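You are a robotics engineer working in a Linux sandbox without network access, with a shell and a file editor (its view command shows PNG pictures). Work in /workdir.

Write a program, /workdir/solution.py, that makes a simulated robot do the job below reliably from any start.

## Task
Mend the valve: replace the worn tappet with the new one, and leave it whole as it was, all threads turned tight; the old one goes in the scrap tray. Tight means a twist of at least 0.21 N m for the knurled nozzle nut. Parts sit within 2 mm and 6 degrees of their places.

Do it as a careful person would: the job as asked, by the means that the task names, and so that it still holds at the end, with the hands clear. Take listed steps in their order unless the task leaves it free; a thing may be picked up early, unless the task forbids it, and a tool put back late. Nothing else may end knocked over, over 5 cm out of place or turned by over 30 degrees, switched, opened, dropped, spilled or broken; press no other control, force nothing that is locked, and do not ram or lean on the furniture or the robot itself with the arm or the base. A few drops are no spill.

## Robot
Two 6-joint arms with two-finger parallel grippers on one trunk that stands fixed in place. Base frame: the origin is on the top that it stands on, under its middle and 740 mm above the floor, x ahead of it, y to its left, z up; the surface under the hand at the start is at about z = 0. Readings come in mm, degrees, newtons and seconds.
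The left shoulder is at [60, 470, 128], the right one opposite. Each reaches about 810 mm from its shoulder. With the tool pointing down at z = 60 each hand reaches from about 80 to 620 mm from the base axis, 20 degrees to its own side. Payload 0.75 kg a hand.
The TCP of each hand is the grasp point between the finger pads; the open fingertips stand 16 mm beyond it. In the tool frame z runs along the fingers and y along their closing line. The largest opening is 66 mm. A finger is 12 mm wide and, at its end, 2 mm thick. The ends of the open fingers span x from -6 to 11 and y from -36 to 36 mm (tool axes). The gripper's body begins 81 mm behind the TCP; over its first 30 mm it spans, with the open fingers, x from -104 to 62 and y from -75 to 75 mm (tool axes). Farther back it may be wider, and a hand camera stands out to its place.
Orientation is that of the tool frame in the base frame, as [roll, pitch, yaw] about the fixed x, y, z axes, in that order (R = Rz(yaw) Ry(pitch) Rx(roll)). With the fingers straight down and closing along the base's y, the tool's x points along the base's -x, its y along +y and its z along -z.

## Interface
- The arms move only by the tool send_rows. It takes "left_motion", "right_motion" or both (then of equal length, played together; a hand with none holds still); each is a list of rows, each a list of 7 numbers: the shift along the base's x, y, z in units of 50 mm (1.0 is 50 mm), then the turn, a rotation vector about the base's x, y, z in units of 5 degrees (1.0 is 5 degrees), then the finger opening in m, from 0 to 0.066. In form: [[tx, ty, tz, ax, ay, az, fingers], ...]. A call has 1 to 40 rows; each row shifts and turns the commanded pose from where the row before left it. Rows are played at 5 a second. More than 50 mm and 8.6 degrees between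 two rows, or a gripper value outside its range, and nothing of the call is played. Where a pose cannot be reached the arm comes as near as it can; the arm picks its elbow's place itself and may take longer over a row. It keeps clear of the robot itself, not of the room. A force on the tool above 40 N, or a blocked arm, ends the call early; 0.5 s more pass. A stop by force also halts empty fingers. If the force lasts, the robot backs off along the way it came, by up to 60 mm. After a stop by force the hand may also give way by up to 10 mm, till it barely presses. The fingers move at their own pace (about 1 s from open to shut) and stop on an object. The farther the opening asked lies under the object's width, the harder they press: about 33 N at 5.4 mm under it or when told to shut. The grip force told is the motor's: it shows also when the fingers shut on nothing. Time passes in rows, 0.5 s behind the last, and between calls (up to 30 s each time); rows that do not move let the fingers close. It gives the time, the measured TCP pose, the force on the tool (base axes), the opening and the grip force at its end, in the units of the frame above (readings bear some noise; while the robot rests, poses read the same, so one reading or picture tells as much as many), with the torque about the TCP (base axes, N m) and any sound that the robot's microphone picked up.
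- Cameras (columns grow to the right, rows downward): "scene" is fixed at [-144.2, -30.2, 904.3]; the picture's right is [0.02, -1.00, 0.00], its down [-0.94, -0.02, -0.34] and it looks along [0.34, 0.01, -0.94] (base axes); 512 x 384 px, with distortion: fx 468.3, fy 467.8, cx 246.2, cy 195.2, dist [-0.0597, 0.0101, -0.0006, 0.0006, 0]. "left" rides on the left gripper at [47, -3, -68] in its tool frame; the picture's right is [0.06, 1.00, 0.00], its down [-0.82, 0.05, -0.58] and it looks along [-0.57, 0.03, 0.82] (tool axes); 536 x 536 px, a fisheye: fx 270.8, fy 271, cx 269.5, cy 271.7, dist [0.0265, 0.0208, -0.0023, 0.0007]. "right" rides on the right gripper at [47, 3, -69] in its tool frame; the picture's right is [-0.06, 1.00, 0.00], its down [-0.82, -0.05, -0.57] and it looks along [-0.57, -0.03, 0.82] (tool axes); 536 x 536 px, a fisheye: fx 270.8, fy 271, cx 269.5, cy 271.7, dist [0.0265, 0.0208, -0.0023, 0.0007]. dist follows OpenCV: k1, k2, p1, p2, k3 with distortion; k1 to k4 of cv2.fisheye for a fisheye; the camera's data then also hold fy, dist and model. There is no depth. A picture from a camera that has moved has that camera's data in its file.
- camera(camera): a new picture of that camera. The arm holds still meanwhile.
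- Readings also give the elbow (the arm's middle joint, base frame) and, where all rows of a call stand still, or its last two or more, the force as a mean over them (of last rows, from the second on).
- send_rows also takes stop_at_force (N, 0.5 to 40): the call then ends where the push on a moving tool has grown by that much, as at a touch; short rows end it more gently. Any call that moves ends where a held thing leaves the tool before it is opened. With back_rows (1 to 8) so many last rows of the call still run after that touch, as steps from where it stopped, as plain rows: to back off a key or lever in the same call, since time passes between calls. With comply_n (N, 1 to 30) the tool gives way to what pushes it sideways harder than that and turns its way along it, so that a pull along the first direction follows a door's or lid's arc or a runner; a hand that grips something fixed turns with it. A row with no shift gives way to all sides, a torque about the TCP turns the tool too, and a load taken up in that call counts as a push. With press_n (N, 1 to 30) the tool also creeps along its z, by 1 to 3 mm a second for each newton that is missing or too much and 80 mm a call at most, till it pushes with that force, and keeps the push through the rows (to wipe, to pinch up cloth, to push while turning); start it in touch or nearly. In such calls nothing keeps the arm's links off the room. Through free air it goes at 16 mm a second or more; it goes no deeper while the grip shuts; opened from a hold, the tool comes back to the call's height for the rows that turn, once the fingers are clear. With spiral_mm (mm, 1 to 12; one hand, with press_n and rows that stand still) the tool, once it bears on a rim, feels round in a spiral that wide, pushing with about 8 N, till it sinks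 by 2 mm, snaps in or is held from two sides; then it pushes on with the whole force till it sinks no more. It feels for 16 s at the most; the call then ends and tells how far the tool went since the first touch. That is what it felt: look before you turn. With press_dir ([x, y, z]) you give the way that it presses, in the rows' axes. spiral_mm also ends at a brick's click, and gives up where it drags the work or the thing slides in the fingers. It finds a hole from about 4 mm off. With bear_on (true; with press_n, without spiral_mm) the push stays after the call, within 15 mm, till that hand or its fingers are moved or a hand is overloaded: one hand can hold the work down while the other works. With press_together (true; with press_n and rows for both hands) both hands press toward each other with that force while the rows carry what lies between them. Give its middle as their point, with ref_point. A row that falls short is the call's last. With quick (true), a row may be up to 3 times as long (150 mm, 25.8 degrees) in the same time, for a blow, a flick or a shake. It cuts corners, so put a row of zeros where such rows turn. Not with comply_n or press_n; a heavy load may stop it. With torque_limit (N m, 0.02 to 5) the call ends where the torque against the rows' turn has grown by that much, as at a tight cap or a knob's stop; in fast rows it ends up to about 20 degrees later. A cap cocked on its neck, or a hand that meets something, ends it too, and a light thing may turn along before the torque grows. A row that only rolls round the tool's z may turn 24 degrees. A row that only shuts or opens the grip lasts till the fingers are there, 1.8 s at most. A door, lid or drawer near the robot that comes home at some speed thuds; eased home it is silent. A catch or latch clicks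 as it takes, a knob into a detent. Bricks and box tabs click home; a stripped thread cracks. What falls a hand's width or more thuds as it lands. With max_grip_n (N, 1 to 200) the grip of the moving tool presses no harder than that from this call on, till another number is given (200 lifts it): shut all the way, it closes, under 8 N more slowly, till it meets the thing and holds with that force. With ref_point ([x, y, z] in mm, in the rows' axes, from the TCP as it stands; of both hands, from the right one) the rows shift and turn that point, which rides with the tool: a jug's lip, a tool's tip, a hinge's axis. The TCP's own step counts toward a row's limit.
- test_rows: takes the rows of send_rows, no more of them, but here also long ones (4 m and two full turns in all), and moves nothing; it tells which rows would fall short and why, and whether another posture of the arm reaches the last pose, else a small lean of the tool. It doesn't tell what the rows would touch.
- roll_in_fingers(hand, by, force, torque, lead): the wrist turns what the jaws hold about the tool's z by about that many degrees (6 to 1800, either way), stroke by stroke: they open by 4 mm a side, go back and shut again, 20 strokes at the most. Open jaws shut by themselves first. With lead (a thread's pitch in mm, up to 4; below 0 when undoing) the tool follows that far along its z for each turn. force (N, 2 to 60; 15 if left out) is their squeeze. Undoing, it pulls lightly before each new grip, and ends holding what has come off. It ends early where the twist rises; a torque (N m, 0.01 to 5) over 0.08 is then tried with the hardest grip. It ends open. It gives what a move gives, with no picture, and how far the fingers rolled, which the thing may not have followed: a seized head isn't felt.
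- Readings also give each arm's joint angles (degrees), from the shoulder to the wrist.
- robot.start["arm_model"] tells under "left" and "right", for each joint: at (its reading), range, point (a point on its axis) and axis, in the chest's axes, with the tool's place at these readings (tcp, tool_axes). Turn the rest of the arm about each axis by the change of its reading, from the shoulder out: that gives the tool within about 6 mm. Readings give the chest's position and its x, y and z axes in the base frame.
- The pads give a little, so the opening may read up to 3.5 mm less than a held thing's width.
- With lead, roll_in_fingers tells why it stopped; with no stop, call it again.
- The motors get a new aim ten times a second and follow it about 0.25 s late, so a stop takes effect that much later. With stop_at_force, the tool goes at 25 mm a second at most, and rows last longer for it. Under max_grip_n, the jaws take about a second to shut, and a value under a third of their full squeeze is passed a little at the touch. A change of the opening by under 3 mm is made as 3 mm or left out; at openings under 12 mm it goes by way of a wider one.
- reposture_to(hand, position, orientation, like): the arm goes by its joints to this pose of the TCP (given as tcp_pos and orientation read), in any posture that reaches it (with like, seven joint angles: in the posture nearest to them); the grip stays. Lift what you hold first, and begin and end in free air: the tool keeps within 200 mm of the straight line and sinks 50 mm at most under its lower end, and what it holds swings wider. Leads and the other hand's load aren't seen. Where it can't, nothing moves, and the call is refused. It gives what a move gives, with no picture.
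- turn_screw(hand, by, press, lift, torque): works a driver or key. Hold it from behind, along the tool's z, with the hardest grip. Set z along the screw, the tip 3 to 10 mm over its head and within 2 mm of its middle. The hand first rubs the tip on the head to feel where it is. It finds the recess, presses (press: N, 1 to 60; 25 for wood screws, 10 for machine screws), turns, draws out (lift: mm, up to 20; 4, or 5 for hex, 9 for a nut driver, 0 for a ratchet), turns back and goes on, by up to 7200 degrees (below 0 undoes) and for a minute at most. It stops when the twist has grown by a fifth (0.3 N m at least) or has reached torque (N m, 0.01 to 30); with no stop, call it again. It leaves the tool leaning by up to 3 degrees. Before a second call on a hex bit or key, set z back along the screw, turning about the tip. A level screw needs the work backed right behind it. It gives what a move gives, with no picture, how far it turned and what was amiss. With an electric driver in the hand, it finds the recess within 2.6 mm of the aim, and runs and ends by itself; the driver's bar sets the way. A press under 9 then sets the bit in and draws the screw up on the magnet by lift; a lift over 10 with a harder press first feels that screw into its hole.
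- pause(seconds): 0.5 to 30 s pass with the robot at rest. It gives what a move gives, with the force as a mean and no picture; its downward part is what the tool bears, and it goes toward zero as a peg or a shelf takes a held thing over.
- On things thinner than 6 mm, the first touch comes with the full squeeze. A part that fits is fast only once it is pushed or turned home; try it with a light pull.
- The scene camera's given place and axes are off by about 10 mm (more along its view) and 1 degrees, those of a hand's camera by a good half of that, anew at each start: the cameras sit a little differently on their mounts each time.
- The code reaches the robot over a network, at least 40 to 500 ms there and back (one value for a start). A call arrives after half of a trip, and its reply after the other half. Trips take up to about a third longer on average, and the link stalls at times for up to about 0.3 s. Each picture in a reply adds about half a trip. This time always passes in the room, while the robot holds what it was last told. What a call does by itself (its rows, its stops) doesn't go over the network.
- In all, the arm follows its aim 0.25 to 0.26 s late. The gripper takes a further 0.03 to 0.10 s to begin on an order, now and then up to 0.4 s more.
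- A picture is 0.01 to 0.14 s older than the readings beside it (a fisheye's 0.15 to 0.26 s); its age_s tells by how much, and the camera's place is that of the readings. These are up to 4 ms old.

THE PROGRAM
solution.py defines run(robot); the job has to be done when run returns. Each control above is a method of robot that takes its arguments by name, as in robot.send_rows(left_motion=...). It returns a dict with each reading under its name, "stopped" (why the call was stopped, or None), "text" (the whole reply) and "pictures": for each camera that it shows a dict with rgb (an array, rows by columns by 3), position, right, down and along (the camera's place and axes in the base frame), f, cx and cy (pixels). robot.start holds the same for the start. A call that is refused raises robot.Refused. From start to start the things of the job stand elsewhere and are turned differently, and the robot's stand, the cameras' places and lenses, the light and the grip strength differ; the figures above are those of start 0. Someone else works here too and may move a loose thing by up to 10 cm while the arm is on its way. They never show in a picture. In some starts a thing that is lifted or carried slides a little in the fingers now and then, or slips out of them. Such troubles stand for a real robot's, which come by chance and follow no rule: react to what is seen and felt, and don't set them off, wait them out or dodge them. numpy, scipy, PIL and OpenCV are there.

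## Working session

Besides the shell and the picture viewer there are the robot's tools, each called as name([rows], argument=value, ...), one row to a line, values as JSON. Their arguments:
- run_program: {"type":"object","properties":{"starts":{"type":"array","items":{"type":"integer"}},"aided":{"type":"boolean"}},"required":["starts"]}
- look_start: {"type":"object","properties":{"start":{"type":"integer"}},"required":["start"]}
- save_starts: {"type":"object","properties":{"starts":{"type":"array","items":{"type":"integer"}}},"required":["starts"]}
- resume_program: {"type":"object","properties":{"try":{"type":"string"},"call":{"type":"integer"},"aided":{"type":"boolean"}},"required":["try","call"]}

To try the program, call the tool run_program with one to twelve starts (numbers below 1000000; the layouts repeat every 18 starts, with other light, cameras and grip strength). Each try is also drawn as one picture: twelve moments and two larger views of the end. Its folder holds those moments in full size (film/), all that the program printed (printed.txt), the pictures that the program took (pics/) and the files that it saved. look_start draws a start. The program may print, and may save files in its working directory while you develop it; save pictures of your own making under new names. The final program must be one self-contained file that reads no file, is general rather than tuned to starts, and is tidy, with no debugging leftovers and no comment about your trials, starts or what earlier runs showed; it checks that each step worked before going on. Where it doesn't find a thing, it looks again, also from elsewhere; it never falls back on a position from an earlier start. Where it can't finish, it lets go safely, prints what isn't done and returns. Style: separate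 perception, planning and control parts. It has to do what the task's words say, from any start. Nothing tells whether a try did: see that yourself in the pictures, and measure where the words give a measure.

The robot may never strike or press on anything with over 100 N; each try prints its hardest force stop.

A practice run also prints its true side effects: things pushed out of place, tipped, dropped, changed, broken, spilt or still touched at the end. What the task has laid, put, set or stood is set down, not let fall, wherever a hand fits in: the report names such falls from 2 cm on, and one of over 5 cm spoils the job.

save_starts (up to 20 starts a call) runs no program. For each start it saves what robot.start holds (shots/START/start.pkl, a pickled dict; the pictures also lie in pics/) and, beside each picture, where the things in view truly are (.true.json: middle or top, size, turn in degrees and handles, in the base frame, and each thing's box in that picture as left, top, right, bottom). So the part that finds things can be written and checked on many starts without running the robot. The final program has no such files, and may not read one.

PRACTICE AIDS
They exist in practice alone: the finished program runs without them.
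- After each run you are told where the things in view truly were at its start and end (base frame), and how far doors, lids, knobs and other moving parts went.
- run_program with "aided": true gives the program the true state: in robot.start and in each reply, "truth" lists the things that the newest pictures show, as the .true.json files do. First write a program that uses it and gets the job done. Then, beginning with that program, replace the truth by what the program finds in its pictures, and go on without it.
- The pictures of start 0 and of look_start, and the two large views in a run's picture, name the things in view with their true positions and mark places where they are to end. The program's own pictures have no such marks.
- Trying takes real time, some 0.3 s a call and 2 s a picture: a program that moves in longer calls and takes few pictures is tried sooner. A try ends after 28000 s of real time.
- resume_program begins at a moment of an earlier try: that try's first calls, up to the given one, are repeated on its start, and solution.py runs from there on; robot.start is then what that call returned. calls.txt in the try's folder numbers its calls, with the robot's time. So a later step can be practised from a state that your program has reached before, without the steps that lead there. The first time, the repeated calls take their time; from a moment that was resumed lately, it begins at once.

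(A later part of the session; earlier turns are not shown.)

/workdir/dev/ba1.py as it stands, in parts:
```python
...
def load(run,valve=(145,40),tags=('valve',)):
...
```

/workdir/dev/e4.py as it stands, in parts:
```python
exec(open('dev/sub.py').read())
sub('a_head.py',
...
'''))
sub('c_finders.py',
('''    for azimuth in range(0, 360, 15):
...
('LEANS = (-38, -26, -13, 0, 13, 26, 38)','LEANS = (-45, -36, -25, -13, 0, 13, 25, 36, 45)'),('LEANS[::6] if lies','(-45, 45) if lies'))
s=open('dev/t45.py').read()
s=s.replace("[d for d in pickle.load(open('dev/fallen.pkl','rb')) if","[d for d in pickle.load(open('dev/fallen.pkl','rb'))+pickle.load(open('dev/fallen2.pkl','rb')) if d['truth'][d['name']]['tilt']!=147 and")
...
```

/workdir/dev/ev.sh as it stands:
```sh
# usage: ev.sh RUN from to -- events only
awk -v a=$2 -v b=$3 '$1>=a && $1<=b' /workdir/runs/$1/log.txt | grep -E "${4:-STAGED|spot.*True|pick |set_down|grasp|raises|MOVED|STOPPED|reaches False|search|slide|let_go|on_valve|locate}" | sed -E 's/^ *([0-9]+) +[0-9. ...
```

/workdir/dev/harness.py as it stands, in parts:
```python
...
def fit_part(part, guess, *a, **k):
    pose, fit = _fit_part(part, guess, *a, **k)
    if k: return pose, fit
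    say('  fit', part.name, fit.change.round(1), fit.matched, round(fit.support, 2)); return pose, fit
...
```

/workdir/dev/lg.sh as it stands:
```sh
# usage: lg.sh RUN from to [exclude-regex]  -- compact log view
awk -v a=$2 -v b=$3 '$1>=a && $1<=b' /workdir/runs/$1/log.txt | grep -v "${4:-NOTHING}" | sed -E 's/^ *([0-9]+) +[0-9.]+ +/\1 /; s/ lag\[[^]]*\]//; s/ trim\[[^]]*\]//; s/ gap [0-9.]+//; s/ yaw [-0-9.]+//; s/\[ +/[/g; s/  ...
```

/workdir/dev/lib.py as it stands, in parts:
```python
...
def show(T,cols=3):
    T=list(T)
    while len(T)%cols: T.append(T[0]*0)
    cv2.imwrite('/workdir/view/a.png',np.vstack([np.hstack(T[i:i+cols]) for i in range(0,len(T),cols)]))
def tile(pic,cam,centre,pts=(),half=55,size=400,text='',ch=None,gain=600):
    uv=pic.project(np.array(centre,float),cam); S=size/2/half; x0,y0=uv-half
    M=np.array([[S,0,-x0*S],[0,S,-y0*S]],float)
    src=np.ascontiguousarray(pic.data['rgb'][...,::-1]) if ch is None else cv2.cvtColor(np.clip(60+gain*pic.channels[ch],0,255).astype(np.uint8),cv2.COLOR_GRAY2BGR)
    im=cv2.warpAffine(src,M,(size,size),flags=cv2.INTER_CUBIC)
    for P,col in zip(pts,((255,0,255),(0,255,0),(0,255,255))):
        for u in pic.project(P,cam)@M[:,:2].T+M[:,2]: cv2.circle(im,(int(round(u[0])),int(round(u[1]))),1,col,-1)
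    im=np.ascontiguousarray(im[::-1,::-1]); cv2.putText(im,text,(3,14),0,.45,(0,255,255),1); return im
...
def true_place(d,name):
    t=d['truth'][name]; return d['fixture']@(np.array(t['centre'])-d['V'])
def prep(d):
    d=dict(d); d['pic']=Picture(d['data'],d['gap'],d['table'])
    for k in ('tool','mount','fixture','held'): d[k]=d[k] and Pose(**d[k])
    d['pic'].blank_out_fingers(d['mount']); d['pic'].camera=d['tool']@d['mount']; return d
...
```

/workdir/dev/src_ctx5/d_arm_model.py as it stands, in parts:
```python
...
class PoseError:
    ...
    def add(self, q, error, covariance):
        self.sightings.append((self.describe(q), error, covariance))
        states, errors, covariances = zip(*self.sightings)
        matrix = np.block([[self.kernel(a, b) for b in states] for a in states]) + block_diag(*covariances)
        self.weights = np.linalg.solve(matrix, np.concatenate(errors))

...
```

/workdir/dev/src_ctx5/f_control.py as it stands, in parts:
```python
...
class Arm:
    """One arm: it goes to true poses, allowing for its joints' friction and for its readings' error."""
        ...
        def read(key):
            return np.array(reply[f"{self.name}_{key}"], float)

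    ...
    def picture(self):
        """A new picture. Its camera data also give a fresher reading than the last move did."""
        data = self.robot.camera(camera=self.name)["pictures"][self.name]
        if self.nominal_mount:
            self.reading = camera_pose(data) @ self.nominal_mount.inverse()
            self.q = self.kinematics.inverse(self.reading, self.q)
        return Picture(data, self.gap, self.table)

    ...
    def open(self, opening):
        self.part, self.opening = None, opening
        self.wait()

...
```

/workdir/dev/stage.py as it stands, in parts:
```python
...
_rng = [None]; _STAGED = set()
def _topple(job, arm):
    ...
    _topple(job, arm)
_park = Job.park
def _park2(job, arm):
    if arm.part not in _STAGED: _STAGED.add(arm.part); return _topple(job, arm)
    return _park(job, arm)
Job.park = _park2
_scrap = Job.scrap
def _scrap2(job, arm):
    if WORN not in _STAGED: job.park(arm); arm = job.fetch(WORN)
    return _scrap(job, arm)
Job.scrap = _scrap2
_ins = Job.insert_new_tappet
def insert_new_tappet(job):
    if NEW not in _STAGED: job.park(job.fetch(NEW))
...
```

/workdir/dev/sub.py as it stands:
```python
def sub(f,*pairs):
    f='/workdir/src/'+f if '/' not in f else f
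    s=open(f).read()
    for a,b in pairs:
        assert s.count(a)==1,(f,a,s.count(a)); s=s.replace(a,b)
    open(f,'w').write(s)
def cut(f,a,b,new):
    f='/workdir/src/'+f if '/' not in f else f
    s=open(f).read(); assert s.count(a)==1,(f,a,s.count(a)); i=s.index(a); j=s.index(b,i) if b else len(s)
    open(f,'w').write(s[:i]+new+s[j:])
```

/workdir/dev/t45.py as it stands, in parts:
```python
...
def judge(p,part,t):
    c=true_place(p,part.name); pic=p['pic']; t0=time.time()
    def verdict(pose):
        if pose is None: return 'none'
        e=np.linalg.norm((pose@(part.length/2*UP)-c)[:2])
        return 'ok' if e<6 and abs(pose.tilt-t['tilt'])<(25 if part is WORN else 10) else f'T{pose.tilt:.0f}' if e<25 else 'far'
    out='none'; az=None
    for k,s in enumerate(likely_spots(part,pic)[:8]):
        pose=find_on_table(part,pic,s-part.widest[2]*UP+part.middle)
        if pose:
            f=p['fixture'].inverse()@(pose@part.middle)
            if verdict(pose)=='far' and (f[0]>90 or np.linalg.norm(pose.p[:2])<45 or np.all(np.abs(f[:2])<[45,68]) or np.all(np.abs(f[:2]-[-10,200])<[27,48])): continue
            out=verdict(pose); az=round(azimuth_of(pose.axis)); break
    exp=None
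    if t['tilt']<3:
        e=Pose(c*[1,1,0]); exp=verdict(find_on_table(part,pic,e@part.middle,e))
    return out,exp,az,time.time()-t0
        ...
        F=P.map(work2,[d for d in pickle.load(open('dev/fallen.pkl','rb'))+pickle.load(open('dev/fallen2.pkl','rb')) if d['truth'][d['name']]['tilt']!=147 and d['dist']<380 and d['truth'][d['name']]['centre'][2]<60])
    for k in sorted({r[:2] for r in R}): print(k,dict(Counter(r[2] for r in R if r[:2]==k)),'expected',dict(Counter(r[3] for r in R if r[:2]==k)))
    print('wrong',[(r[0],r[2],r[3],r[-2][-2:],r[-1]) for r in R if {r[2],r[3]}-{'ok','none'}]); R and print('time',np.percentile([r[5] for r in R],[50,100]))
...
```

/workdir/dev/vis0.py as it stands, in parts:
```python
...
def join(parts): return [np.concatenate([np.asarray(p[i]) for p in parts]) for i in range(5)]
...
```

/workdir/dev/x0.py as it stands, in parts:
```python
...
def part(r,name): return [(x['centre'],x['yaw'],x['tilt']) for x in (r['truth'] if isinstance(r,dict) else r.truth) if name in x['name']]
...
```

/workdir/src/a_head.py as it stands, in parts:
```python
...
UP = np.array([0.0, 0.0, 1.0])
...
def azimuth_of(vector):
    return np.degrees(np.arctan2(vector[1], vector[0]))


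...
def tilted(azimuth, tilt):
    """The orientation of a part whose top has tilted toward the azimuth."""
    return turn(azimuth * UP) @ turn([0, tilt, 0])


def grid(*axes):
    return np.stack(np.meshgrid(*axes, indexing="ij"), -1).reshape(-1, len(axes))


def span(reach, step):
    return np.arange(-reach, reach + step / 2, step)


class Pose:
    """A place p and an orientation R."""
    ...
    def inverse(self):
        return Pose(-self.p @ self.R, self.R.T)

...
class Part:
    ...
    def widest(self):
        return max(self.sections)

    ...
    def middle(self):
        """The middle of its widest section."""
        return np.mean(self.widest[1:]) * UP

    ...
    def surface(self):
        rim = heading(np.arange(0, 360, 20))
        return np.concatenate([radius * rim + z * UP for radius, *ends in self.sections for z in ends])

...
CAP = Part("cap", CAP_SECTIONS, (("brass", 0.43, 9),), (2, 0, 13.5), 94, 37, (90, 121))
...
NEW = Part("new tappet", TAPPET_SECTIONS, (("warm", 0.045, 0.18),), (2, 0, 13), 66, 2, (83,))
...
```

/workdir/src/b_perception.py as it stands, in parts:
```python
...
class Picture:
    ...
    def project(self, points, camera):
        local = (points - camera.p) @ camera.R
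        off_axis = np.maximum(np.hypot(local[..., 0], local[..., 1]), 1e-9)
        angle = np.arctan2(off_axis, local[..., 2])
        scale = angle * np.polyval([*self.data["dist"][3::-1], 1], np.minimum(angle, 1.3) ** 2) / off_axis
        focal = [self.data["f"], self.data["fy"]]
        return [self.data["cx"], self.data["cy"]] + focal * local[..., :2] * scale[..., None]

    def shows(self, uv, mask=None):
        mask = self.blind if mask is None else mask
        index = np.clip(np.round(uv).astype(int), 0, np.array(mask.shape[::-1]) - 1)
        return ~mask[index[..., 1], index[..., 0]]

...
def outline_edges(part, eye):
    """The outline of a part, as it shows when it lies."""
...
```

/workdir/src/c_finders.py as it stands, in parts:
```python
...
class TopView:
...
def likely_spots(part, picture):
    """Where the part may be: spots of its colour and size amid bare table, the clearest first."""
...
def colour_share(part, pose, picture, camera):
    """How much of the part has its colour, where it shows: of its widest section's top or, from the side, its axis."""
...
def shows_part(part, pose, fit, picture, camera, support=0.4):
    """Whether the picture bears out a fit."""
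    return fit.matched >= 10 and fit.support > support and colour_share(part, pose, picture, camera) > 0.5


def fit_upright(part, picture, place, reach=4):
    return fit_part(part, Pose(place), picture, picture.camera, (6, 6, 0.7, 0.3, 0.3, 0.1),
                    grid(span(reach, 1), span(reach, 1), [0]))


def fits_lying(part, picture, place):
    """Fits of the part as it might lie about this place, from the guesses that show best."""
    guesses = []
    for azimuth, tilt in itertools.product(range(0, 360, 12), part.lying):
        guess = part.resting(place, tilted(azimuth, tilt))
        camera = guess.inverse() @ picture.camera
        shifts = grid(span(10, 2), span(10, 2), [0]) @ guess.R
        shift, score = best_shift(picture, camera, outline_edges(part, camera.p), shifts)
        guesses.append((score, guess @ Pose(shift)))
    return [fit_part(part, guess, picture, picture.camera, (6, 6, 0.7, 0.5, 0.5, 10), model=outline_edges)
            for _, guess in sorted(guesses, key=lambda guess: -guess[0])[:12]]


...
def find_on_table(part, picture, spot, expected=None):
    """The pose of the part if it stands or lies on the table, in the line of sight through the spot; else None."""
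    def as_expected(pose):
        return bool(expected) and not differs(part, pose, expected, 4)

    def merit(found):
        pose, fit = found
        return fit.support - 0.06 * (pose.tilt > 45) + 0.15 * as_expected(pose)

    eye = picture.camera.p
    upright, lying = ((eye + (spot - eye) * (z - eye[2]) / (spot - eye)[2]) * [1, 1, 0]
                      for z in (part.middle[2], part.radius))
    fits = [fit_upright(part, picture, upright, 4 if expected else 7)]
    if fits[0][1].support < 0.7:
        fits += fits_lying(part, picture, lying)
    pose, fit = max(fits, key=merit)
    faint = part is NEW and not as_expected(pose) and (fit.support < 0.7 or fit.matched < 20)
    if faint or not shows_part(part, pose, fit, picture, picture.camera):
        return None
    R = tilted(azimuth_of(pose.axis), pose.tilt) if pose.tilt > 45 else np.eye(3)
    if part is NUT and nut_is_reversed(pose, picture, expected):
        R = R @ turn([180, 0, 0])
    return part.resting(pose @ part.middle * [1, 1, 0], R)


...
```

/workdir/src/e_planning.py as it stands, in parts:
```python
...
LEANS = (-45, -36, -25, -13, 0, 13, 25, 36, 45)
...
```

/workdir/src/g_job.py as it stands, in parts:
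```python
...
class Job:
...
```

```bash
cd /workdir && python3 - <<'E'
exec(open('dev/sub.py').read())
cut('c_finders.py','def fit_upright(','def fits_lying','''def fit_upright(part, picture, place, reach=4, model=part_edges):
    return fit_part(part, Pose(place), picture, picture.camera, (6, 6, 0.7, 0.3, 0.3, 0.1),
                    grid(span(reach, 1), span(reach, 1), [0]), model)


''')
sub('c_finders.py',('''        fits += fits_lying(part, picture, lying)
''','''        fits += fits_lying(part, picture, lying)
        fits += [fit_upright(part, picture, upright, 7, outline_edges)] if part is CAP else []
'''))
s=open('dev/t45.py').read()
s=s.replace("exp=verdict(find_on_table(part,pic,e@part.middle,e))","q=find_on_table(part,pic,e@part.middle,e); exp=verdict(q); az=np.linalg.norm((q.p-c)[:2]) if q else 0")
s=s.replace("'expected',dict(Counter(r[3] for r in R if r[:2]==k)))","'expected',dict(Counter(r[3] for r in R if r[:2]==k)),np.percentile([r[4] for r in R if r[:2]==k],[50,90,100]))")
open('dev/t45.py','w').write(s)
E
sh dev/mk.sh dev/harness.py dev/stage.py; python3 dev/t45.py 033 | grep -E "cap|wrong|time|near|far'" | cut -c1-330
```

```text
1960 solution.py
('cap', 'far') {'none': 15, 'T121': 9, 'ok': 3} expected {'ok': 26, 'T121': 1} [1.62 2.75 7.69]
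('cap', 'near') {'ok': 43, 'none': 2, 'T121': 1} expected {'ok': 46} [1.59 2.6  4.21]
('new tappet', 'far') {'none': 10, 'ok': 25} expected {'ok': 32, 'none': 3} [0.91 2.13 2.74]
('new tappet', 'near') {'ok': 39, 'none': 2, 'T0': 1} expected {'ok': 41, 'T0': 1} [0.77 2.41 6.3 ]
('nut', 'far') {'none': 2, 'ok': 11, 'T90': 3} expected {'ok': 16} [0.89 1.56 2.94]
('nut', 'near') {'ok': 81, 'none': 4, 'T90': 1} expected {'ok': 86} [0.88 1.59 3.21]
wrong [('cap', 'T121', 'ok', '53', 18), ('nut', 'T90', 'ok', '57', 10), ('cap', 'T121', 'ok', '57', 16), ('cap', 'T121', 'ok', '57', 18), ('cap', 'T121', 'ok', '58', 16), ('cap', 'T121', 'T121', '58', 18), ('cap', 'T121', 'ok', '59', 18), ('new tappet', 'T0', 'T0', '60', 17), ('nut', 'T90', 'ok', '61', 10), ('nut', 'T90', 'ok', 
time [0.12 1.6 ]
('cap', '46', 90) 155:11 197:7 201:10 206:9 208:8 217:T121 221:T121 223:10 226:none 232:10 236:T121 241:10 247:11 255:T121 261:14 264:13 265:11 274:none 285:16 297:none 344:10 362:T121 364:T121 377:T0
('cap', 't1', 121) 83:142 94:142 109:142 133:142 133:179 153:143 154:146 155:141 162:144 163:143 177:141 205:180 206:179 226:140 227:140 233:140 234:139 238:142 240:145 242:147 248:none 263:T0 264:T0 266:139 267:141 300:none 333:none 371:159 371:146 371:166 372:138
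('cap', 't2', 90) 100:T90 127:0
('cap', 't2', 121) 105:none 122:133 168:133 175:132 206:132 235:131 238:135 244:132 246:135 262:133 264:137 269:133 270:135 281:T0 356:131 357:T121 358:130 377:none
('cap', 't3', 121) 99:-177 104:-175 106:-175 109:-174 124:-167 127:-167 141:none 146:none 169:-177 170:-174 174:-177 192:-177 197:-176 205:-177 213:-176 215:-176 263:-177 263:-178 268:T121 300:T90 372:T121 373:T121 373:T121 374:T0
('cap', 't4', 90) 112:15
('cap', 't4', 121) 94:145 116:8 118:12 168:15 168:145 200:9 201:-117 208:144 253:-117 254:144 260:142 284:-115 351:T90 351:T121 353:T90 355:T121 367:137 369:144 377:none
```

```bash
cd /workdir && cat > dev/t55.py <<'E'
exec(open('/workdir/dev/lib.py').read())
import os
T=[]; n=0
for run in sorted(os.listdir('runs')):
  if run[:3]!='033': continue
  for i,d in enumerate(pickle.load(open(f'runs/{run}/looks.pkl','rb'))):
    t=d['truth'].get('cap')
    if d['V'] is None or not t or d['part']=='cap' or t['centre'][2]>30 or i%2: continue
    p=prep(d); pic=p['pic']; c=true_place(p,'cap'); dist=np.linalg.norm(c-pic.camera.p)
    if not 245<dist<380 or pic.shows(pic.project(c+CAP.surface()-15*UP,pic.camera)).mean()<.7: continue
    n+=1
    if n%3: continue
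    S=likely_spots(CAP,pic); eye=pic.camera.p
    if not len(S): continue
    s=S[np.linalg.norm(S-c,axis=1).argmin()]-(CAP.widest[2]*UP-CAP.middle)
    up,ly=((eye+(s-eye)*(z-eye[2])/(s-eye)[2])*[1,1,0] for z in (7,10.4))
    A=fit_upright(CAP,pic,up,7); B=fit_upright(CAP,pic,up,7,outline_edges); C=max(fits_lying(CAP,pic,ly),key=lambda f:f[1].support)
    for ch in (None,'warm'): T.append(tile(pic,pic.camera,c,[q@outline_edges(CAP,q.inverse()@pic.camera.p).points for q in (B[0],C[0])] if ch else [],270*24/dist,210,f'{A[1].support:.2f} {B[1].support:.2f} {C[1].support:.2f}' if ch else f"d{dist:.0f} e{np.linalg.norm((up-c)[:2]):.0f} c"+' '.join(f'{colour_share(CAP,q[0],pic,pic.camera):.1f}' for q in (A,B,C)),ch,300))
show(T[:18],6)
E
python3 dev/t55.py
```

```text
(no output)
```

View /workdir/view/a.png

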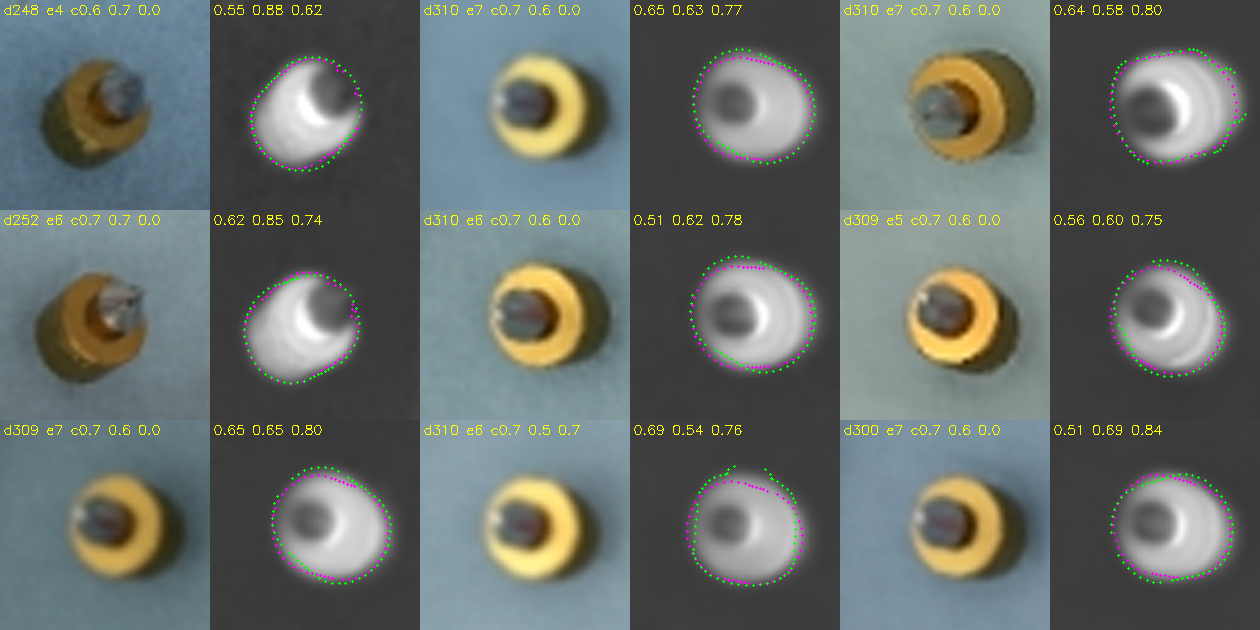

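```bash
cd /workdir && python3 - <<'E'
exec(open('dev/sub.py').read())
cut('c_finders.py','''    def merit(found):''','    R = tilted(azimuth_of(pose.axis)','''    def merit(pose, fit):
        faint = part is NEW and not as_expected(pose) and (fit.support < 0.7 or fit.matched < 20)
        if faint or not shows_part(part, pose, fit, picture, picture.camera):
            return 0
        return fit.support - 0.1 * (pose.tilt > 45) + 0.15 * as_expected(pose)

    eye = picture.camera.p
    upright, lying = ((eye + (spot - eye) * (z - eye[2]) / (spot - eye)[2]) * [1, 1, 0]
                      for z in (part.middle[2], part.radius))
    fits = [fit_upright(part, picture, upright, 4 if expected else 7)]
    if merit(*fits[0]) < 0.7:
        fits += fits_lying(part, picture, lying)
        fits += [fit_upright(part, picture, upright, 7, outline_edges)] if part is CAP else []
    pose, fit = max(fits, key=lambda found: merit(*found))
    if not merit(pose, fit):
        return None
''')
E
sh dev/mk.sh dev/harness.py dev/stage.py; python3 dev/t45.py 033 | cut -c1-300
```

```text
1961 solution.py
('cap', 'far') {'T121': 14, 'ok': 13} expected {'ok': 27} [1.71 2.56 3.21]
('cap', 'near') {'ok': 44, 'none': 1, 'T121': 1} expected {'ok': 46} [1.6  2.6  4.21]
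('new tappet', 'far') {'none': 10, 'ok': 25} expected {'ok': 32, 'none': 3} [0.91 2.13 2.74]
('new tappet', 'near') {'ok': 39, 'none': 2, 'T0': 1} expected {'ok': 41, 'T0': 1} [0.77 2.41 6.3 ]
('nut', 'far') {'none': 2, 'ok': 11, 'T90': 3} expected {'ok': 16} [0.89 1.56 2.94]
('nut', 'near') {'ok': 81, 'none': 4, 'T90': 1} expected {'ok': 86} [0.88 1.59 3.21]
wrong [('cap', 'T121', 'ok', '53', 16), ('cap', 'T121', 'ok', '53', 18), ('cap', 'T121', 'ok', '54', 18), ('cap', 'T121', 'ok', '55', 16), ('cap', 'T121', 'ok', '55', 18), ('nut', 'T90', 'ok', '57', 10), ('cap', 'T121', 'ok', '57', 16), ('cap', 'T121', 'ok', '57', 18), ('cap', 'T121', 'ok', '58', 16
time [0.13 1.51]
('cap', '46', 90) 155:11 197:7 201:10 206:9 208:8 217:T121 221:T0 223:10 226:T0 232:10 236:T121 241:10 247:11 255:T121 261:14 264:13 265:11 274:T121 285:16 297:none 344:10 362:T121 364:T121 377:T0
('cap', 't1', 121) 83:142 94:142 109:142 133:142 133:179 153:143 154:146 155:141 162:144 163:143 177:141 205:180 206:179 226:140 227:140 233:T0 234:139 238:142 240:145 242:147 248:none 263:T0 264:T0 266:139 267:141 300:none 333:none 371:159 371:146 371:166 372:138
('cap', 't2', 90) 100:T90 127:0
('cap', 't2', 121) 105:T90 122:133 168:133 175:132 206:132 235:131 238:135 244:132 246:135 262:133 264:137 269:133 270:135 281:T0 356:131 357:T121 358:130 377:none
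('cap', 't3', 121) 99:-177 104:-175 106:-175 109:-174 124:-167 127:-167 141:T90 146:none 169:-177 170:-174 174:-177 192:-177 197:-176 205:-177 213:-176 215:-176 263:-177 263:-178 268:T121 300:T90 372:T0 373:T121 373:T0 374:T0
('cap', 't4', 90) 112:15
('cap', 't4', 121) 94:145 116:8 118:12 168:15 168:145 200:9 201:-117 208:144 253:-117 254:144 260:142 284:-115 351:T90 351:T121 353:T90 355:T121 367:137 369:144 377:-82
('new tappet', '45', 83) 156:none 198:112 204:none 224:none 229:none 256:none 258:none 269:none 270:none 271:none 274:none 281:none 302:none 311:115 323:none 345:T0 346:none
('new tappet', 't1', 83) 124:none 128:none 130:24 191:-171 196:26 213:25 216:25 269:24 271:-171 361:23 361:25 362:-170
('new tappet', 't2', 83) 118:none 172:-85 181:-86 182:-87 263:-86 264:-85 289:-86
('new tappet', 't3', 83) 122:none 182:168 272:150 272:170 359:169 364:150
('new tappet', 't4', 83) 110:none 119:none 120:none 121:none 129:-161 174:none 178:-172 180:-171 190:-171 198:none 204:6 205:-171 243:-171 262:-170 265:5 349:-170 349:-170 367:5 368:5
('nut', '45', 90) 146:62 146:-120 214:-121 215:60 250:60 251:60 252:60 258:59 276:60 284:59 284:60 287:60 290:60 306:61 314:60 318:59 328:58 335:none 342:59 344:none 349:-117 371:60
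('nut', '46', 90) 138:77 147:-104 149:-103 150:77 217:77 217:77 223:75 227:-104 228:76 233:77 234:76 237:76 243:77 245:77 247:77 259:77 259:77 264:77 267:76 268:76 293:-104 295:none 303:76 315:76 317:none 318:-103 348:-102 351:77 356:74
('nut', '47', 90) 146:-130 180:T90 199:none 214:-131 214:-131 226:50 236:49 248:49 253:49 269:-131 296:49 305:51 329:-130 347:none 369:-130 378:-127
('nut', 't1', 90) 144:none 152:-156 153:-158 163:24 166:-157 204:-157 206:-156 208:-156 228:23 232:23 257:-156 258:-157 260:-155 264:22 270:24 273:21 277:-158 301:-159 304:-156 304:22 308:19 313:21 316:21 374:27 375:27 377:28 379:28
('nut', 't2', 90) 106:-174 177:4 186:6 191:7 241:4 257:-174 257:-178 281:-173 282:-173 292:-174 295:2
('nut', 't3', 90) 259:-20 259:-21 259:160 271:-19 286:-20 372:-20 372:-19 373:-20 373:-20
('nut', 't4', 90) 148:-45 157:135 168:none 168:none 192:134 196:-46 217:-45 232:-44 250:-44 270:135 362:136 362:134 363:-44 364:136
('worn tappet', '48', 83) 183:96 203:none 207:88 217:none 218:none 235:95 247:none 258:102 291:92 360:96 365:99 368:97 378:90
('worn tappet', '51', 107) 154:-53 155:-52 156:-54 164:-56 214:-50 223:-51 223:-51 224:-50 233:-50 285:-49 304:122 305:-45 309:-39 328:-47 356:-55 379:-58
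('worn tappet', 't1', 83) 123:none 136:-14 185:-47 219:-15 276:-52 276:-19 371:-12
('worn tappet', 't2', 83) 111:T83 129:149 175:148 182:153 214:153 264:T0 266:147 374:148 374:153 374:148
('worn tappet', 't3', 83) 113:none 128:144 176:-125 177:-150 204:143 215:-122 269:T0 271:-147 362:-153
('worn tappet', 't4', 83) 114:87 117:164 178:166 200:86 202:167 257:T0 259:86 367:90 376:165 378:165
```

```bash
cd /workdir && python3 - <<'E'
exec(open('dev/sub.py').read())
sub('c_finders.py',("        return fit.support - 0.1 * (pose.tilt > 45) + 0.15 * as_expected(pose)\n","        return fit.support - doubt * (pose.tilt > 45) + 0.15 * as_expected(pose)\n"),
("    eye = picture.camera.p\n    upright, lying","    eye = picture.camera.p\n    doubt = 0.1 if np.linalg.norm(spot - eye) < 245 else 0.28  # from afar, standing parts can look like lying ones\n    upright, lying"))
s=open('dev/stage.py').read()
s=s.replace("_park = Job.park\n","""_park = Job.park
_MODE = {}
_rank = rank_grips
def rank_grips(bench, side, part, pose, leans=LEANS):
    if _MODE.get(part) and leans is LEANS and pose.tilt < 5: leans = (_MODE[part],)
    return _rank(bench, side, part, pose, leans)
_grasp = Arm.grasp
def _grasp2(arm, part, pose):
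    if pose.p[2] < 30: _MODE.pop(part, None)
    return _grasp(arm, part, pose)
Arm.grasp = _grasp2
""")
s=s.replace("""    if arm.part not in _STAGED: _STAGED.add(arm.part); return _topple(job, arm)
""","""    if arm.part not in _STAGED:
        _STAGED.add(arm.part)
        if _rng[0].random() < (0.6 if arm.part is CAP else 0.3): return _topple(job, arm)
        part = arm.part; _park(job, arm); _MODE[part] = int(_rng[0].choice([-36, -25, -13, 13, 25, 36, 45])); print('STAGED lean', part.name, _MODE[part]); return
""")
open('dev/stage.py','w').write(s)
E
sh dev/mk.sh dev/harness.py dev/stage.py; python3 dev/t45.py 033 | head -6 | cut -c1-200
```

```text
1975 solution.py
('cap', 'far') {'ok': 27} expected {'ok': 27} [1.71 2.56 3.21]
('cap', 'near') {'ok': 44, 'none': 1, 'T121': 1} expected {'ok': 46} [1.6  2.6  4.21]
('new tappet', 'far') {'none': 10, 'ok': 25} expected {'ok': 32, 'none': 3} [0.91 2.13 2.74]
('new tappet', 'near') {'ok': 39, 'none': 2, 'T0': 1} expected {'ok': 41, 'T0': 1} [0.77 2.41 6.3 ]
('nut', 'far') {'none': 2, 'ok': 11, 'T90': 3} expected {'ok': 16} [0.89 1.56 2.94]
('nut', 'near') {'ok': 81, 'none': 4, 'T90': 1} expected {'ok': 86} [0.88 1.59 3.21]
```

run_program(starts=[1,3,6,7,10,11], aided=true)

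```text
start 1: the program ran to its end; ended at 513 s after 312 calls; force stops 0; side effects: none; picture: runs/038_start1/film.png
truly, at the start (base frame, mm): new tappet middle [78.0, 139.0, 24.0], turned 78.0 degrees; brass nozzle cap middle [95.0, 40.0, 109.0], turned -90.0 degrees; knurled nozzle nut middle [95.0, 40.0, 98.0], turned -90.0 degrees; scrap tray top [85.0, -210.0, 4.0], turned -90.0 degrees; leaflet middle [302.0, 70.0, 133.0], turned -90.0 degrees; scrap tray middle [85.0, -210.0, 11.0], turned -90.0 degrees; tappet block middle [85.0, 240.0, 17.0], turned -90.0 degrees; seal kit carton middle [345.0, 500.0, 43.0], turned -94.0 degrees
truly, at the end (base frame, mm): brass nozzle cap middle [95.0, 41.0, 109.0], turned -74.0 degrees; knurled nozzle nut middle [90.0, 149.0, 14.0], turned 42.0 degrees; worn tappet middle [80.0, -217.0, 11.0], turned -26.0 degrees; scrap tray top [85.0, -210.0, 4.0], turned -90.0 degrees; tappet block middle [85.0, 240.0, 17.0], turned -90.0 degrees; scrap tray middle [85.0, -210.0, 11.0], turned -90.0 degrees; leaflet middle [302.0, 70.0, 133.0], turned -90.0 degrees; seal kit carton middle [345.0, 500.0, 43.0], turned -94.0 degrees
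STAGED lean nut 36
Setback: the right arm was stopped in row 35 (right hand): the arm was blocked; the commanded pose is now the measured one.
STAGED lean worn tappet 13
STAGED new tappet [  6. 244.   7.] 83
Stopped: no hand can get at the nut. Not done: refit nut

start 3: the program ran to its end; ended at 759 s after 486 calls; force stops 0; side effects: none; picture: runs/038_start3/film.png
truly, at the start (base frame, mm): new tappet middle [191.0, 129.0, 24.0], turned 151.0 degrees; brass nozzle cap middle [145.0, 40.0, 109.0], turned -90.0 degrees; knurled nozzle nut middle [145.0, 40.0, 98.0], turned -90.0 degrees; scrap tray top [135.0, -210.0, 4.0], turned -90.0 degrees; leaflet middle [366.0, -30.0, 133.0], turned -90.0 degrees; tappet block middle [135.0, 240.0, 17.0], turned -90.0 degrees; scrap tray middle [135.0, -210.0, 11.0], turned -90.0 degrees; seal kit carton middle [395.0, 500.0, 43.0], turned -94.0 degrees
truly, at the end (base frame, mm): brass nozzle cap middle [145.0, 40.0, 109.0], turned -61.0 degrees; knurled nozzle nut middle [145.0, 40.0, 98.0], turned 123.0 degrees; worn tappet middle [138.0, -214.0, 11.0], turned 124.0 degrees; scrap tray top [135.0, -210.0, 4.0], turned -90.0 degrees; tappet block middle [135.0, 240.0, 17.0], turned -90.0 degrees; scrap tray middle [135.0, -210.0, 11.0], turned -90.0 degrees; seal kit carton middle [395.0, 500.0, 43.0], turned -94.0 degrees; leaflet middle [366.0, -30.0, 133.0], turned -90.0 degrees
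STAGED nut [ 52. 197.  17.] 90
STAGED cap [  34. -103.    9.] 121
STAGED worn tappet [  36. -246.    7.] 83
STAGED lean new tappet 13
The valve is mended.

start 6: the program ran to its end; ended at 778 s after 520 calls; force stops 0; side effects: none; picture: runs/038_start6/film.png
truly, at the start (base frame, mm): new tappet middle [37.0, -91.0, 24.0], turned -66.0 degrees; brass nozzle cap middle [95.0, 40.0, 109.0], turned -90.0 degrees; knurled nozzle nut middle [95.0, 40.0, 98.0], turned -90.0 degrees; scrap tray top [85.0, -210.0, 4.0], turned -90.0 degrees; leaflet middle [290.0, 13.0, 133.0], turned -89.0 degrees; scrap tray middle [85.0, -210.0, 11.0], turned -90.0 degrees; tappet block middle [85.0, 240.0, 17.0], turned -90.0 degrees
truly, at the end (base frame, mm): brass nozzle cap middle [95.0, 41.0, 109.0], turned 106.0 degrees; knurled nozzle nut middle [95.0, 40.0, 98.0], turned -54.0 degrees; worn tappet middle [84.0, -198.0, 11.0], turned -77.0 degrees; scrap tray top [85.0, -210.0, 4.0], turned -90.0 degrees; tappet block middle [85.0, 240.0, 17.0], turned -90.0 degrees; scrap tray middle [85.0, -210.0, 11.0], turned -90.0 degrees; seal kit carton middle [345.0, 500.0, 43.0], turned -94.0 degrees; leaflet middle [290.0, 13.0, 133.0], turned -89.0 degrees
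STAGED lean nut 45
STAGED lean cap 36
STAGED lean worn tappet -36
STAGED lean new tappet 45
The valve is mended.

start 7: the program ran to its end; ended at 1120 s after 601 calls; force stops 0; side effects: none; picture: runs/038_start7/film.png
truly, at the start (base frame, mm): new tappet middle [76.0, 243.0, 24.0], turned -32.0 degrees; brass nozzle cap middle [145.0, 40.0, 109.0], turned -90.0 degrees; knurled nozzle nut middle [145.0, 40.0, 98.0], turned -90.0 degrees; scrap tray top [135.0, -210.0, 4.0], turned -90.0 degrees; leaflet middle [313.0, -16.0, 133.0], turned -90.0 degrees; tappet block middle [135.0, 240.0, 17.0], turned -90.0 degrees; seal kit carton middle [395.0, 500.0, 43.0], turned -94.0 degrees; scrap tray middle [135.0, -210.0, 11.0], turned -90.0 degrees
truly, at the end (base frame, mm): brass nozzle cap middle [145.0, 39.0, 109.0], turned 121.0 degrees; knurled nozzle nut middle [145.0, 40.0, 98.0], turned -138.0 degrees; worn tappet middle [140.0, -205.0, 11.0], turned 118.0 degrees; scrap tray top [135.0, -210.0, 4.0], turned -90.0 degrees; tappet block middle [135.0, 240.0, 17.0], turned -90.0 degrees; scrap tray middle [135.0, -210.0, 11.0], turned -90.0 degrees; leaflet middle [313.0, -16.0, 133.0], turned -90.0 degrees; seal kit carton middle [395.0, 500.0, 43.0], turned -94.0 degrees
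STAGED lean nut 25
STAGED cap [  25. -172.    9.] 121
STAGED worn tappet [ 62. -81.   7.] 83
Setback: the new tappet has left the fingers.
Setback: the cap could not be picked up.
The valve is mended.

start 10: the program ran to its end; ended at 697 s after 480 calls; force stops 0; side effects: none; picture: runs/038_start10/film.png
truly, at the start (base frame, mm): new tappet middle [198.0, 72.0, 24.0], turned 40.0 degrees; brass nozzle cap middle [145.0, 40.0, 109.0], turned -90.0 degrees; knurled nozzle nut middle [145.0, 40.0, 98.0], turned -90.0 degrees; scrap tray top [135.0, -210.0, 4.0], turned -90.0 degrees; leaflet middle [347.0, 4.0, 133.0], turned -85.0 degrees; tappet block middle [135.0, 240.0, 17.0], turned -90.0 degrees; scrap tray middle [135.0, -210.0, 11.0], turned -90.0 degrees; seal kit carton middle [395.0, 500.0, 43.0], turned -94.0 degrees
truly, at the end (base frame, mm): brass nozzle cap middle [145.0, 39.0, 109.0], turned -92.0 degrees; knurled nozzle nut middle [145.0, 40.0, 98.0], turned 103.0 degrees; worn tappet middle [130.0, -215.0, 11.0], turned -32.0 degrees; scrap tray top [135.0, -210.0, 4.0], turned -90.0 degrees; tappet block middle [135.0, 240.0, 17.0], turned -90.0 degrees; scrap tray middle [135.0, -210.0, 11.0], turned -90.0 degrees; seal kit carton middle [395.0, 500.0, 43.0], turned -94.0 degrees; leaflet middle [347.0, 4.0, 133.0], turned -85.0 degrees
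STAGED lean nut -25
STAGED lean cap 36
STAGED lean worn tappet 13
STAGED lean new tappet 13
The valve is mended.

start 11: the program ran to its end; ended at 687 s after 467 calls; force stops 0; side effects: none; picture: runs/038_start11/film.png
truly, at the start (base frame, mm): new tappet middle [142.0, 155.0, 24.0], turned -91.0 degrees; brass nozzle cap middle [145.0, 40.0, 109.0], turned -90.0 degrees; knurled nozzle nut middle [145.0, 40.0, 98.0], turned -90.0 degrees; scrap tray top [135.0, -210.0, 4.0], turned -90.0 degrees; leaflet middle [367.0, 48.0, 133.0], turned -91.0 degrees; scrap tray middle [135.0, -210.0, 11.0], turned -90.0 degrees; tappet block middle [135.0, 240.0, 17.0], turned -90.0 degrees; seal kit carton middle [395.0, 500.0, 43.0], turned -94.0 degrees
truly, at the end (base frame, mm): brass nozzle cap middle [145.0, 40.0, 109.0], turned -89.0 degrees; knurled nozzle nut middle [145.0, 40.0, 98.0], turned -63.0 degrees; worn tappet middle [126.0, -219.0, 11.0], turned -62.0 degrees; scrap tray top [135.0, -210.0, 4.0], turned -90.0 degrees; tappet block middle [135.0, 240.0, 17.0], turned -90.0 degrees; scrap tray middle [135.0, -210.0, 11.0], turned -90.0 degrees; leaflet middle [367.0, 48.0, 133.0], turned -91.0 degrees; seal kit carton middle [395.0, 500.0, 43.0], turned -94.0 degrees
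STAGED nut [  7. 212.  17.] 90
STAGED lean cap -25
STAGED worn tappet [  75. -105.    7.] 83
STAGED lean new tappet -36
The valve is mended.
```

```bash
cd /workdir && n=$(grep -m1 STOPPED runs/038_start1/log.txt | awk '{print $1}'); W=200 sh dev/lg.sh 038_start1 $((n-6)) $((n+6)) "step|fit |EXTRA" | head -24; grep -E "MOVED nut|set_down" runs/038_start1/log.txt | head -3; echo; n=$(grep -m1 "left the fingers" runs/038_start7/log.txt | awk '{print $1}'); W=180 sh dev/ev.sh 038_start7 $((n-8)) $((n+8)); echo;  W=130 sh dev/ev.sh 038_start7 $((n+30)) 999 "pick .*cap|spot cap True|grasp.*cap|MOVED|set_down" | head -50
```

```text
114 step r F[0.9 -0.1 -3.7] T0.01 tcp[97.5 38.4 126.6] tilt[0.4 0.] az-1 | cap low[94.9 38.5 106.2] tilt 0.1 true-est[0.1 0.5 -0.2] truetilt 1
115 step r F[-0.2 -2.6 -2.8] T-0.06 tcp[97.6 38.9 131.1] tilt[0.4 0.1] az-1 | cap low[95.0 39.0 110.6] tilt 0.2 true-est[0.0 0.0 0.4] truetilt 1
116 step r F[-0.4 -0.5 -3.9] T0.0 tcp[97.7 39.0 133.9] tilt[0.4 0.] az-1 | cap low[95.2 39.1 113.4] tilt 0.1 true-est[-0.1 -0.0 -0.4] truetilt 1
117 step r F[1.0 11.9 1.3] T-0.01 tcp[97.8 39.0 139.9] tilt[0.4 0.7] az-1 | cap low[95.3 39.3 119.4] tilt 0.7 true-est[-0.2 -0.1 0.6] truetilt 1
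117 slide -0.4 6 [-0.3 0.7 -0.4 -0.7 0.1 1.4] r F[1.0 11.9 1.3] T-0.01 tcp[97.8 39.0 139.9] tilt[0.4 0.7] az-1 | cap low[95.3 39.3 119.4] tilt 0.7 true-est[-0.2 -0.1 0.6] truetilt 1
118 fit cap [0.7 -0.2 0.0 0.0 -0.1 -0.] 24 0.53
118 fit cap [1.9 -0.2 4.2 -0.0 -1.1 -0.] 26 0.51
118 fit cap [-3.4 -0.3 9.1 -0.0 4.0 -0.] 34 0.62
118 fit cap [1.1 -0.1 -0.7 -0.0 0.0 0.] 22 0.49
118 fit cap [-9.1 -0.1 9.8 0.0 3.9 -0.] 16 0.33
118 fit cap [-2.2 -0.4 10.1 -0.1 -1.0 0.] 17 0.31
118 look #9 [0.02 0.18 -0.79 -0.05 -0.42 0.01] 94 0.85 r F[1.0 11.9 1.3] T-0.01 tcp[98.3 38.8 139.8] tilt[0.4 0.7] az-2 | cap low[95.1 39.0 119.3] tilt 0.8 true-est[0.0 0.2 0.7] truetilt 1
119 !! EXTRA {'every row is in reach': ''}
119 reaches True
120 !! STOPPED stopped in row 35 (right hand): the arm was blocked; the commanded pose is now the measured one
120 !! EXTRA {'the right wrist leant on something up to 11 N': '' 'stops so far': 1 'stopped in row 35 (right hand)': 'the arm was blocked; the commanded pose is now the measured one'}
120 recover cap
120 park right
121 !! EXTRA {'every row is in reach': ''}
121 reaches True
122 !! EXTRA {'the right wrist leant on something up to 7 N': '' 'stops so far': 1}
122 move 1 [-0.2 0.2 0.5 0.0 0.1 0.1] r F[0.7 1.1 -2.3] T-0.11 tcp[227.1 -264.0 184.5] tilt[-36.9 20.3] az150 | cap low[217.0 -257.9 167.5] tilt 43.8 true-est[4.0 -0.9 -1.3] truetilt 44
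123 !! EXTRA {'stops so far': 1}
124 !! EXTRA {'the right wrist leant on something up to 5 N': '' 'stops so far': 1}
 91  158.8    set_down left 0
125  220.7      set_down right 0
157  262.9    set_down right 15


85 set_down left 0
107 grasp True r F[-1.1 -2.2 0] gap 20 tcp[147.3 39.2 115] tilt[0.1 -0] az-0 | cap low[145 39.1 93.8] tilt 0 true-est[-0 -0.1 0.2]
118 !! MOVED cap [30 -156 28] 52 -> [25 -172 9] 121
124 spot cap True [27 -167.8 15] tilt 0 to 0 (([25. -172. 9]) 121 -19)
143 !! MOVED worn [51 -80 23] 40 -> [62 -81 7] 83
176 !! MOVED worn [135 -208 24] 44 -> [140 -205 11] 83
209 set_down left -120
242 set_down left 0
289 pick right cap az 0 lean 0 room 47
292 spot cap True [25.5 -174.8 9.7] tilt 121 to -115 (([25. -172. 9]) 121 -19)
293 pick right cap az 65 lean 45 room 33
296 spot cap True [24.9 -173.7 9.7] tilt 121 to -113 (([25. -172. 9]) 121 -19)
298 spot cap True [26.2 -171.6 10.4] tilt 90 to -113 (([25. -172. 9]) 121 -19)
299 pick right cap az 67 lean 45 room 30
302 spot cap True [24.6 -173.9 9.7] tilt 121 to -116 (([25. -172. 9]) 121 -19)
303 pick right cap az 64 lean 45 room 34
306 spot cap True [24.5 -174.3 9.7] tilt 121 to -115 (([25. -172. 9]) 121 -19)
308 spot cap True [31.9 -158.4 10.4] tilt 90 to 66 (([25. -172. 9]) 121 -19)
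309 pick right cap az 66 lean -36 room 4
312 spot cap True [26.6 -168 15] tilt 0 to 0 (([25. -172. 9]) 121 -19)
313 pick right cap az 0 lean 0 room 48
316 spot cap True [22.9 -174.6 9.7] tilt 121 to -116 (([25. -172. 9]) 121 -19)
317 pick right cap az 64 lean 45 room 36
320 spot cap True [23.4 -174.4 9.7] tilt 121 to -115 (([25. -172. 9]) 121 -19)
322 spot cap True [31.4 -157.6 10.4] tilt 90 to 67 (([25. -172. 9]) 121 -19)
323 pick right cap az 67 lean -36 room 3
326 spot cap True [26.5 -166.9 15] tilt 0 to 0 (([25. -172. 9]) 121 -19)
327 pick right cap az 0 lean 0 room 48
330 spot cap True [22.8 -174.7 9.7] tilt 121 to -115 (([25. -172. 9]) 121 -19)
331 pick right cap az 65 lean 45 room 34
334 spot cap True [22.9 -174.9 9.7] tilt 121 to -115 (([25. -172. 9]) 121 -19)
337 spot cap True [31.2 -156.6 10.4] tilt 90 to 68 (([25. -172. 9]) 121 -19)
338 pick right cap az 68 lean -25 room 17
341 spot cap True [22.4 -176.1 9.7] tilt 121 to -117 (([25. -172. 9]) 121 -19)
342 pick right cap az 63 lean 45 room 35
345 spot cap True [23 -174.6 9.7] tilt 121 to -116 (([25. -172. 9]) 121 -19)
348 spot cap True [31.4 -157.5 10.4] tilt 90 to 67 (([25. -172. 9]) 121 -19)
353 spot cap True [26.4 -167.6 15] tilt 0 to 0 (([25. -172. 9]) 121 -19)
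354 pick right cap az 0 lean 0 room 48
357 spot cap True [22.4 -175 9.7] tilt 121 to -116 (([25. -172. 9]) 121 -19)
358 pick right cap az 64 lean 45 room 35
361 spot cap True [22.8 -175.1 9.7] tilt 121 to -115 (([25. -172. 9]) 121 -19)
364 spot cap True [25.3 -173 10.4] tilt 90 to -113 (([25. -172. 9]) 121 -19)
365 pick right cap az 67 lean 45 room 30
368 spot cap True [22.6 -175 9.7] tilt 121 to -115 (([25. -172. 9]) 121 -19)
369 pick right cap az 65 lean 45 room 35
372 spot cap True [22.5 -175 9.7] tilt 121 to -116 (([25. -172. 9]) 121 -19)
375 spot cap True [30.9 -157.7 10.4] tilt 90 to 67 (([25. -172. 9]) 121 -19)
376 pick right cap az 67 lean -25 room 17
379 spot cap True [28.1 -163.9 9.7] tilt 121 to 61 (([25. -172. 9]) 121 -19)
```

```bash
cd /workdir && W=170 sh dev/ev.sh 038_start7 180 262 "fetch|pick |grasp|MOVED|STOPPED|recover|locate|spot new True|search|set_down|slide|reaches" | head -30; echo; W=170 sh dev/ev.sh 038_start1 0 999 "fixture|spot nut True|MOVED|set_down|STAGED" | head -20
```

```text
180 reaches True
180 pick left new az -180 lean 0 room 26
187 grasp True l F[0.6 -0.9 5.6] gap 13.5 tcp[73.3 244.4 45.5] tilt[-0.2 0.1] az-180 | new low[75.1 244.5 0] tilt 0.1 true-est[0.9 -2.5 -0] truetilt 0 [2 0 45.5]
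190 reaches True
191 !! STOPPED stopped in row 40 (left hand): the held thing left the tool; the commanded pose is now the measured one
191 recover new
191 locate new
196 fetch new
197 reaches True
197 pick left new az -44 lean 0 room 4
204 grasp True l F[0.4 -2.4 7.1] gap 13.5 tcp[40 185.8 16.9] tilt[-0.1 0] az-44 | new low[14.9 208.8 4] tilt 83 true-est[0.5 -0.7 0.1] truetilt 83 [34 -0 13]
207 reaches True
209 set_down left -120
216 slide 4.6 4 [0 -0.2 -4.6 0.1 -0.2 -1.7] l F[2.5 10 31.4] gap 13.5 tcp[15.7 253.2 16.6] tilt[-0.2 -0.1] az-118 | new low[30.9 283.6 3.5] tilt 82.8 true-est[1.8 -1.3 0.
219 search new
222 reaches True
222 pick left new az 62 lean 45 room 6
227 search new
230 reaches True
230 pick left new az -119 lean -36 room 19
237 grasp True l F[-2.8 -1.1 7.1] gap 13.5 tcp[11.6 247.6 15.2] tilt[16.2 31.3] az-119 | new low[29.8 283.4 4] tilt 82.9 true-est[1 -0.2 0.1] truetilt 83 [25.8 0 32.8]
240 reaches True
242 set_down left 0
249 slide 6.2 4 [-0.9 0.5 -6.2 0.2 0.6 -0.9] l F[0.4 3.3 19.2] gap 13.5 tcp[9.6 253.9 42.4] tilt[47.3 0.6] az1 | new low[16.2 254.1 1.2] tilt 0.6 true-est[-1 -0.2 -1.2] t
253 reaches True
253 pick left new az 0 lean 0 room 35
262 grasp True l F[0.8 0.5 0.5] gap 13.5 tcp[16.5 255 46] tilt[-0 -0.4] az-1 | new low[14.1 254.7 0] tilt 0.4 true-est[0.9 -0.8 -0] truetilt 1 [2.3 0 46]

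16 fixture [100 39.9 0] 0.3 true [95 40 0] tray [85 -210 11] block [85 235 17] leaflet [288 95 127] new [77.8 138.7 0] [78 139 24]
91 set_down left 0
102 spot nut True [-5.3 159.8 14] tilt 0 to 0 (([-7. 159. 14]) 0 39)
125 set_down right 0
157 set_down right 15
188 !! MOVED worn [85 -215 26] 55 -> [80 -217 11] 83
205 !! MOVED new [15 250 19] 52 -> [6 244 7] 83
209 STAGED new (([6. 244. 7]) 83 -89)
225 set_down left -75
309 spot nut True [-6.5 159.8 14] tilt 0 to 0 (([-7. 159. 14]) 0 39)
310 !! MOVED nut [-7 159 14] 0 -> [90 149 14] 0
311 spot nut True [93.4 149.5 14] tilt 0 to 0 (([90. 149. 14]) 0 42)
311 spot nut True [93.5 149.4 14] tilt 0 to 0 (([90. 149. 14]) 0 42)
```

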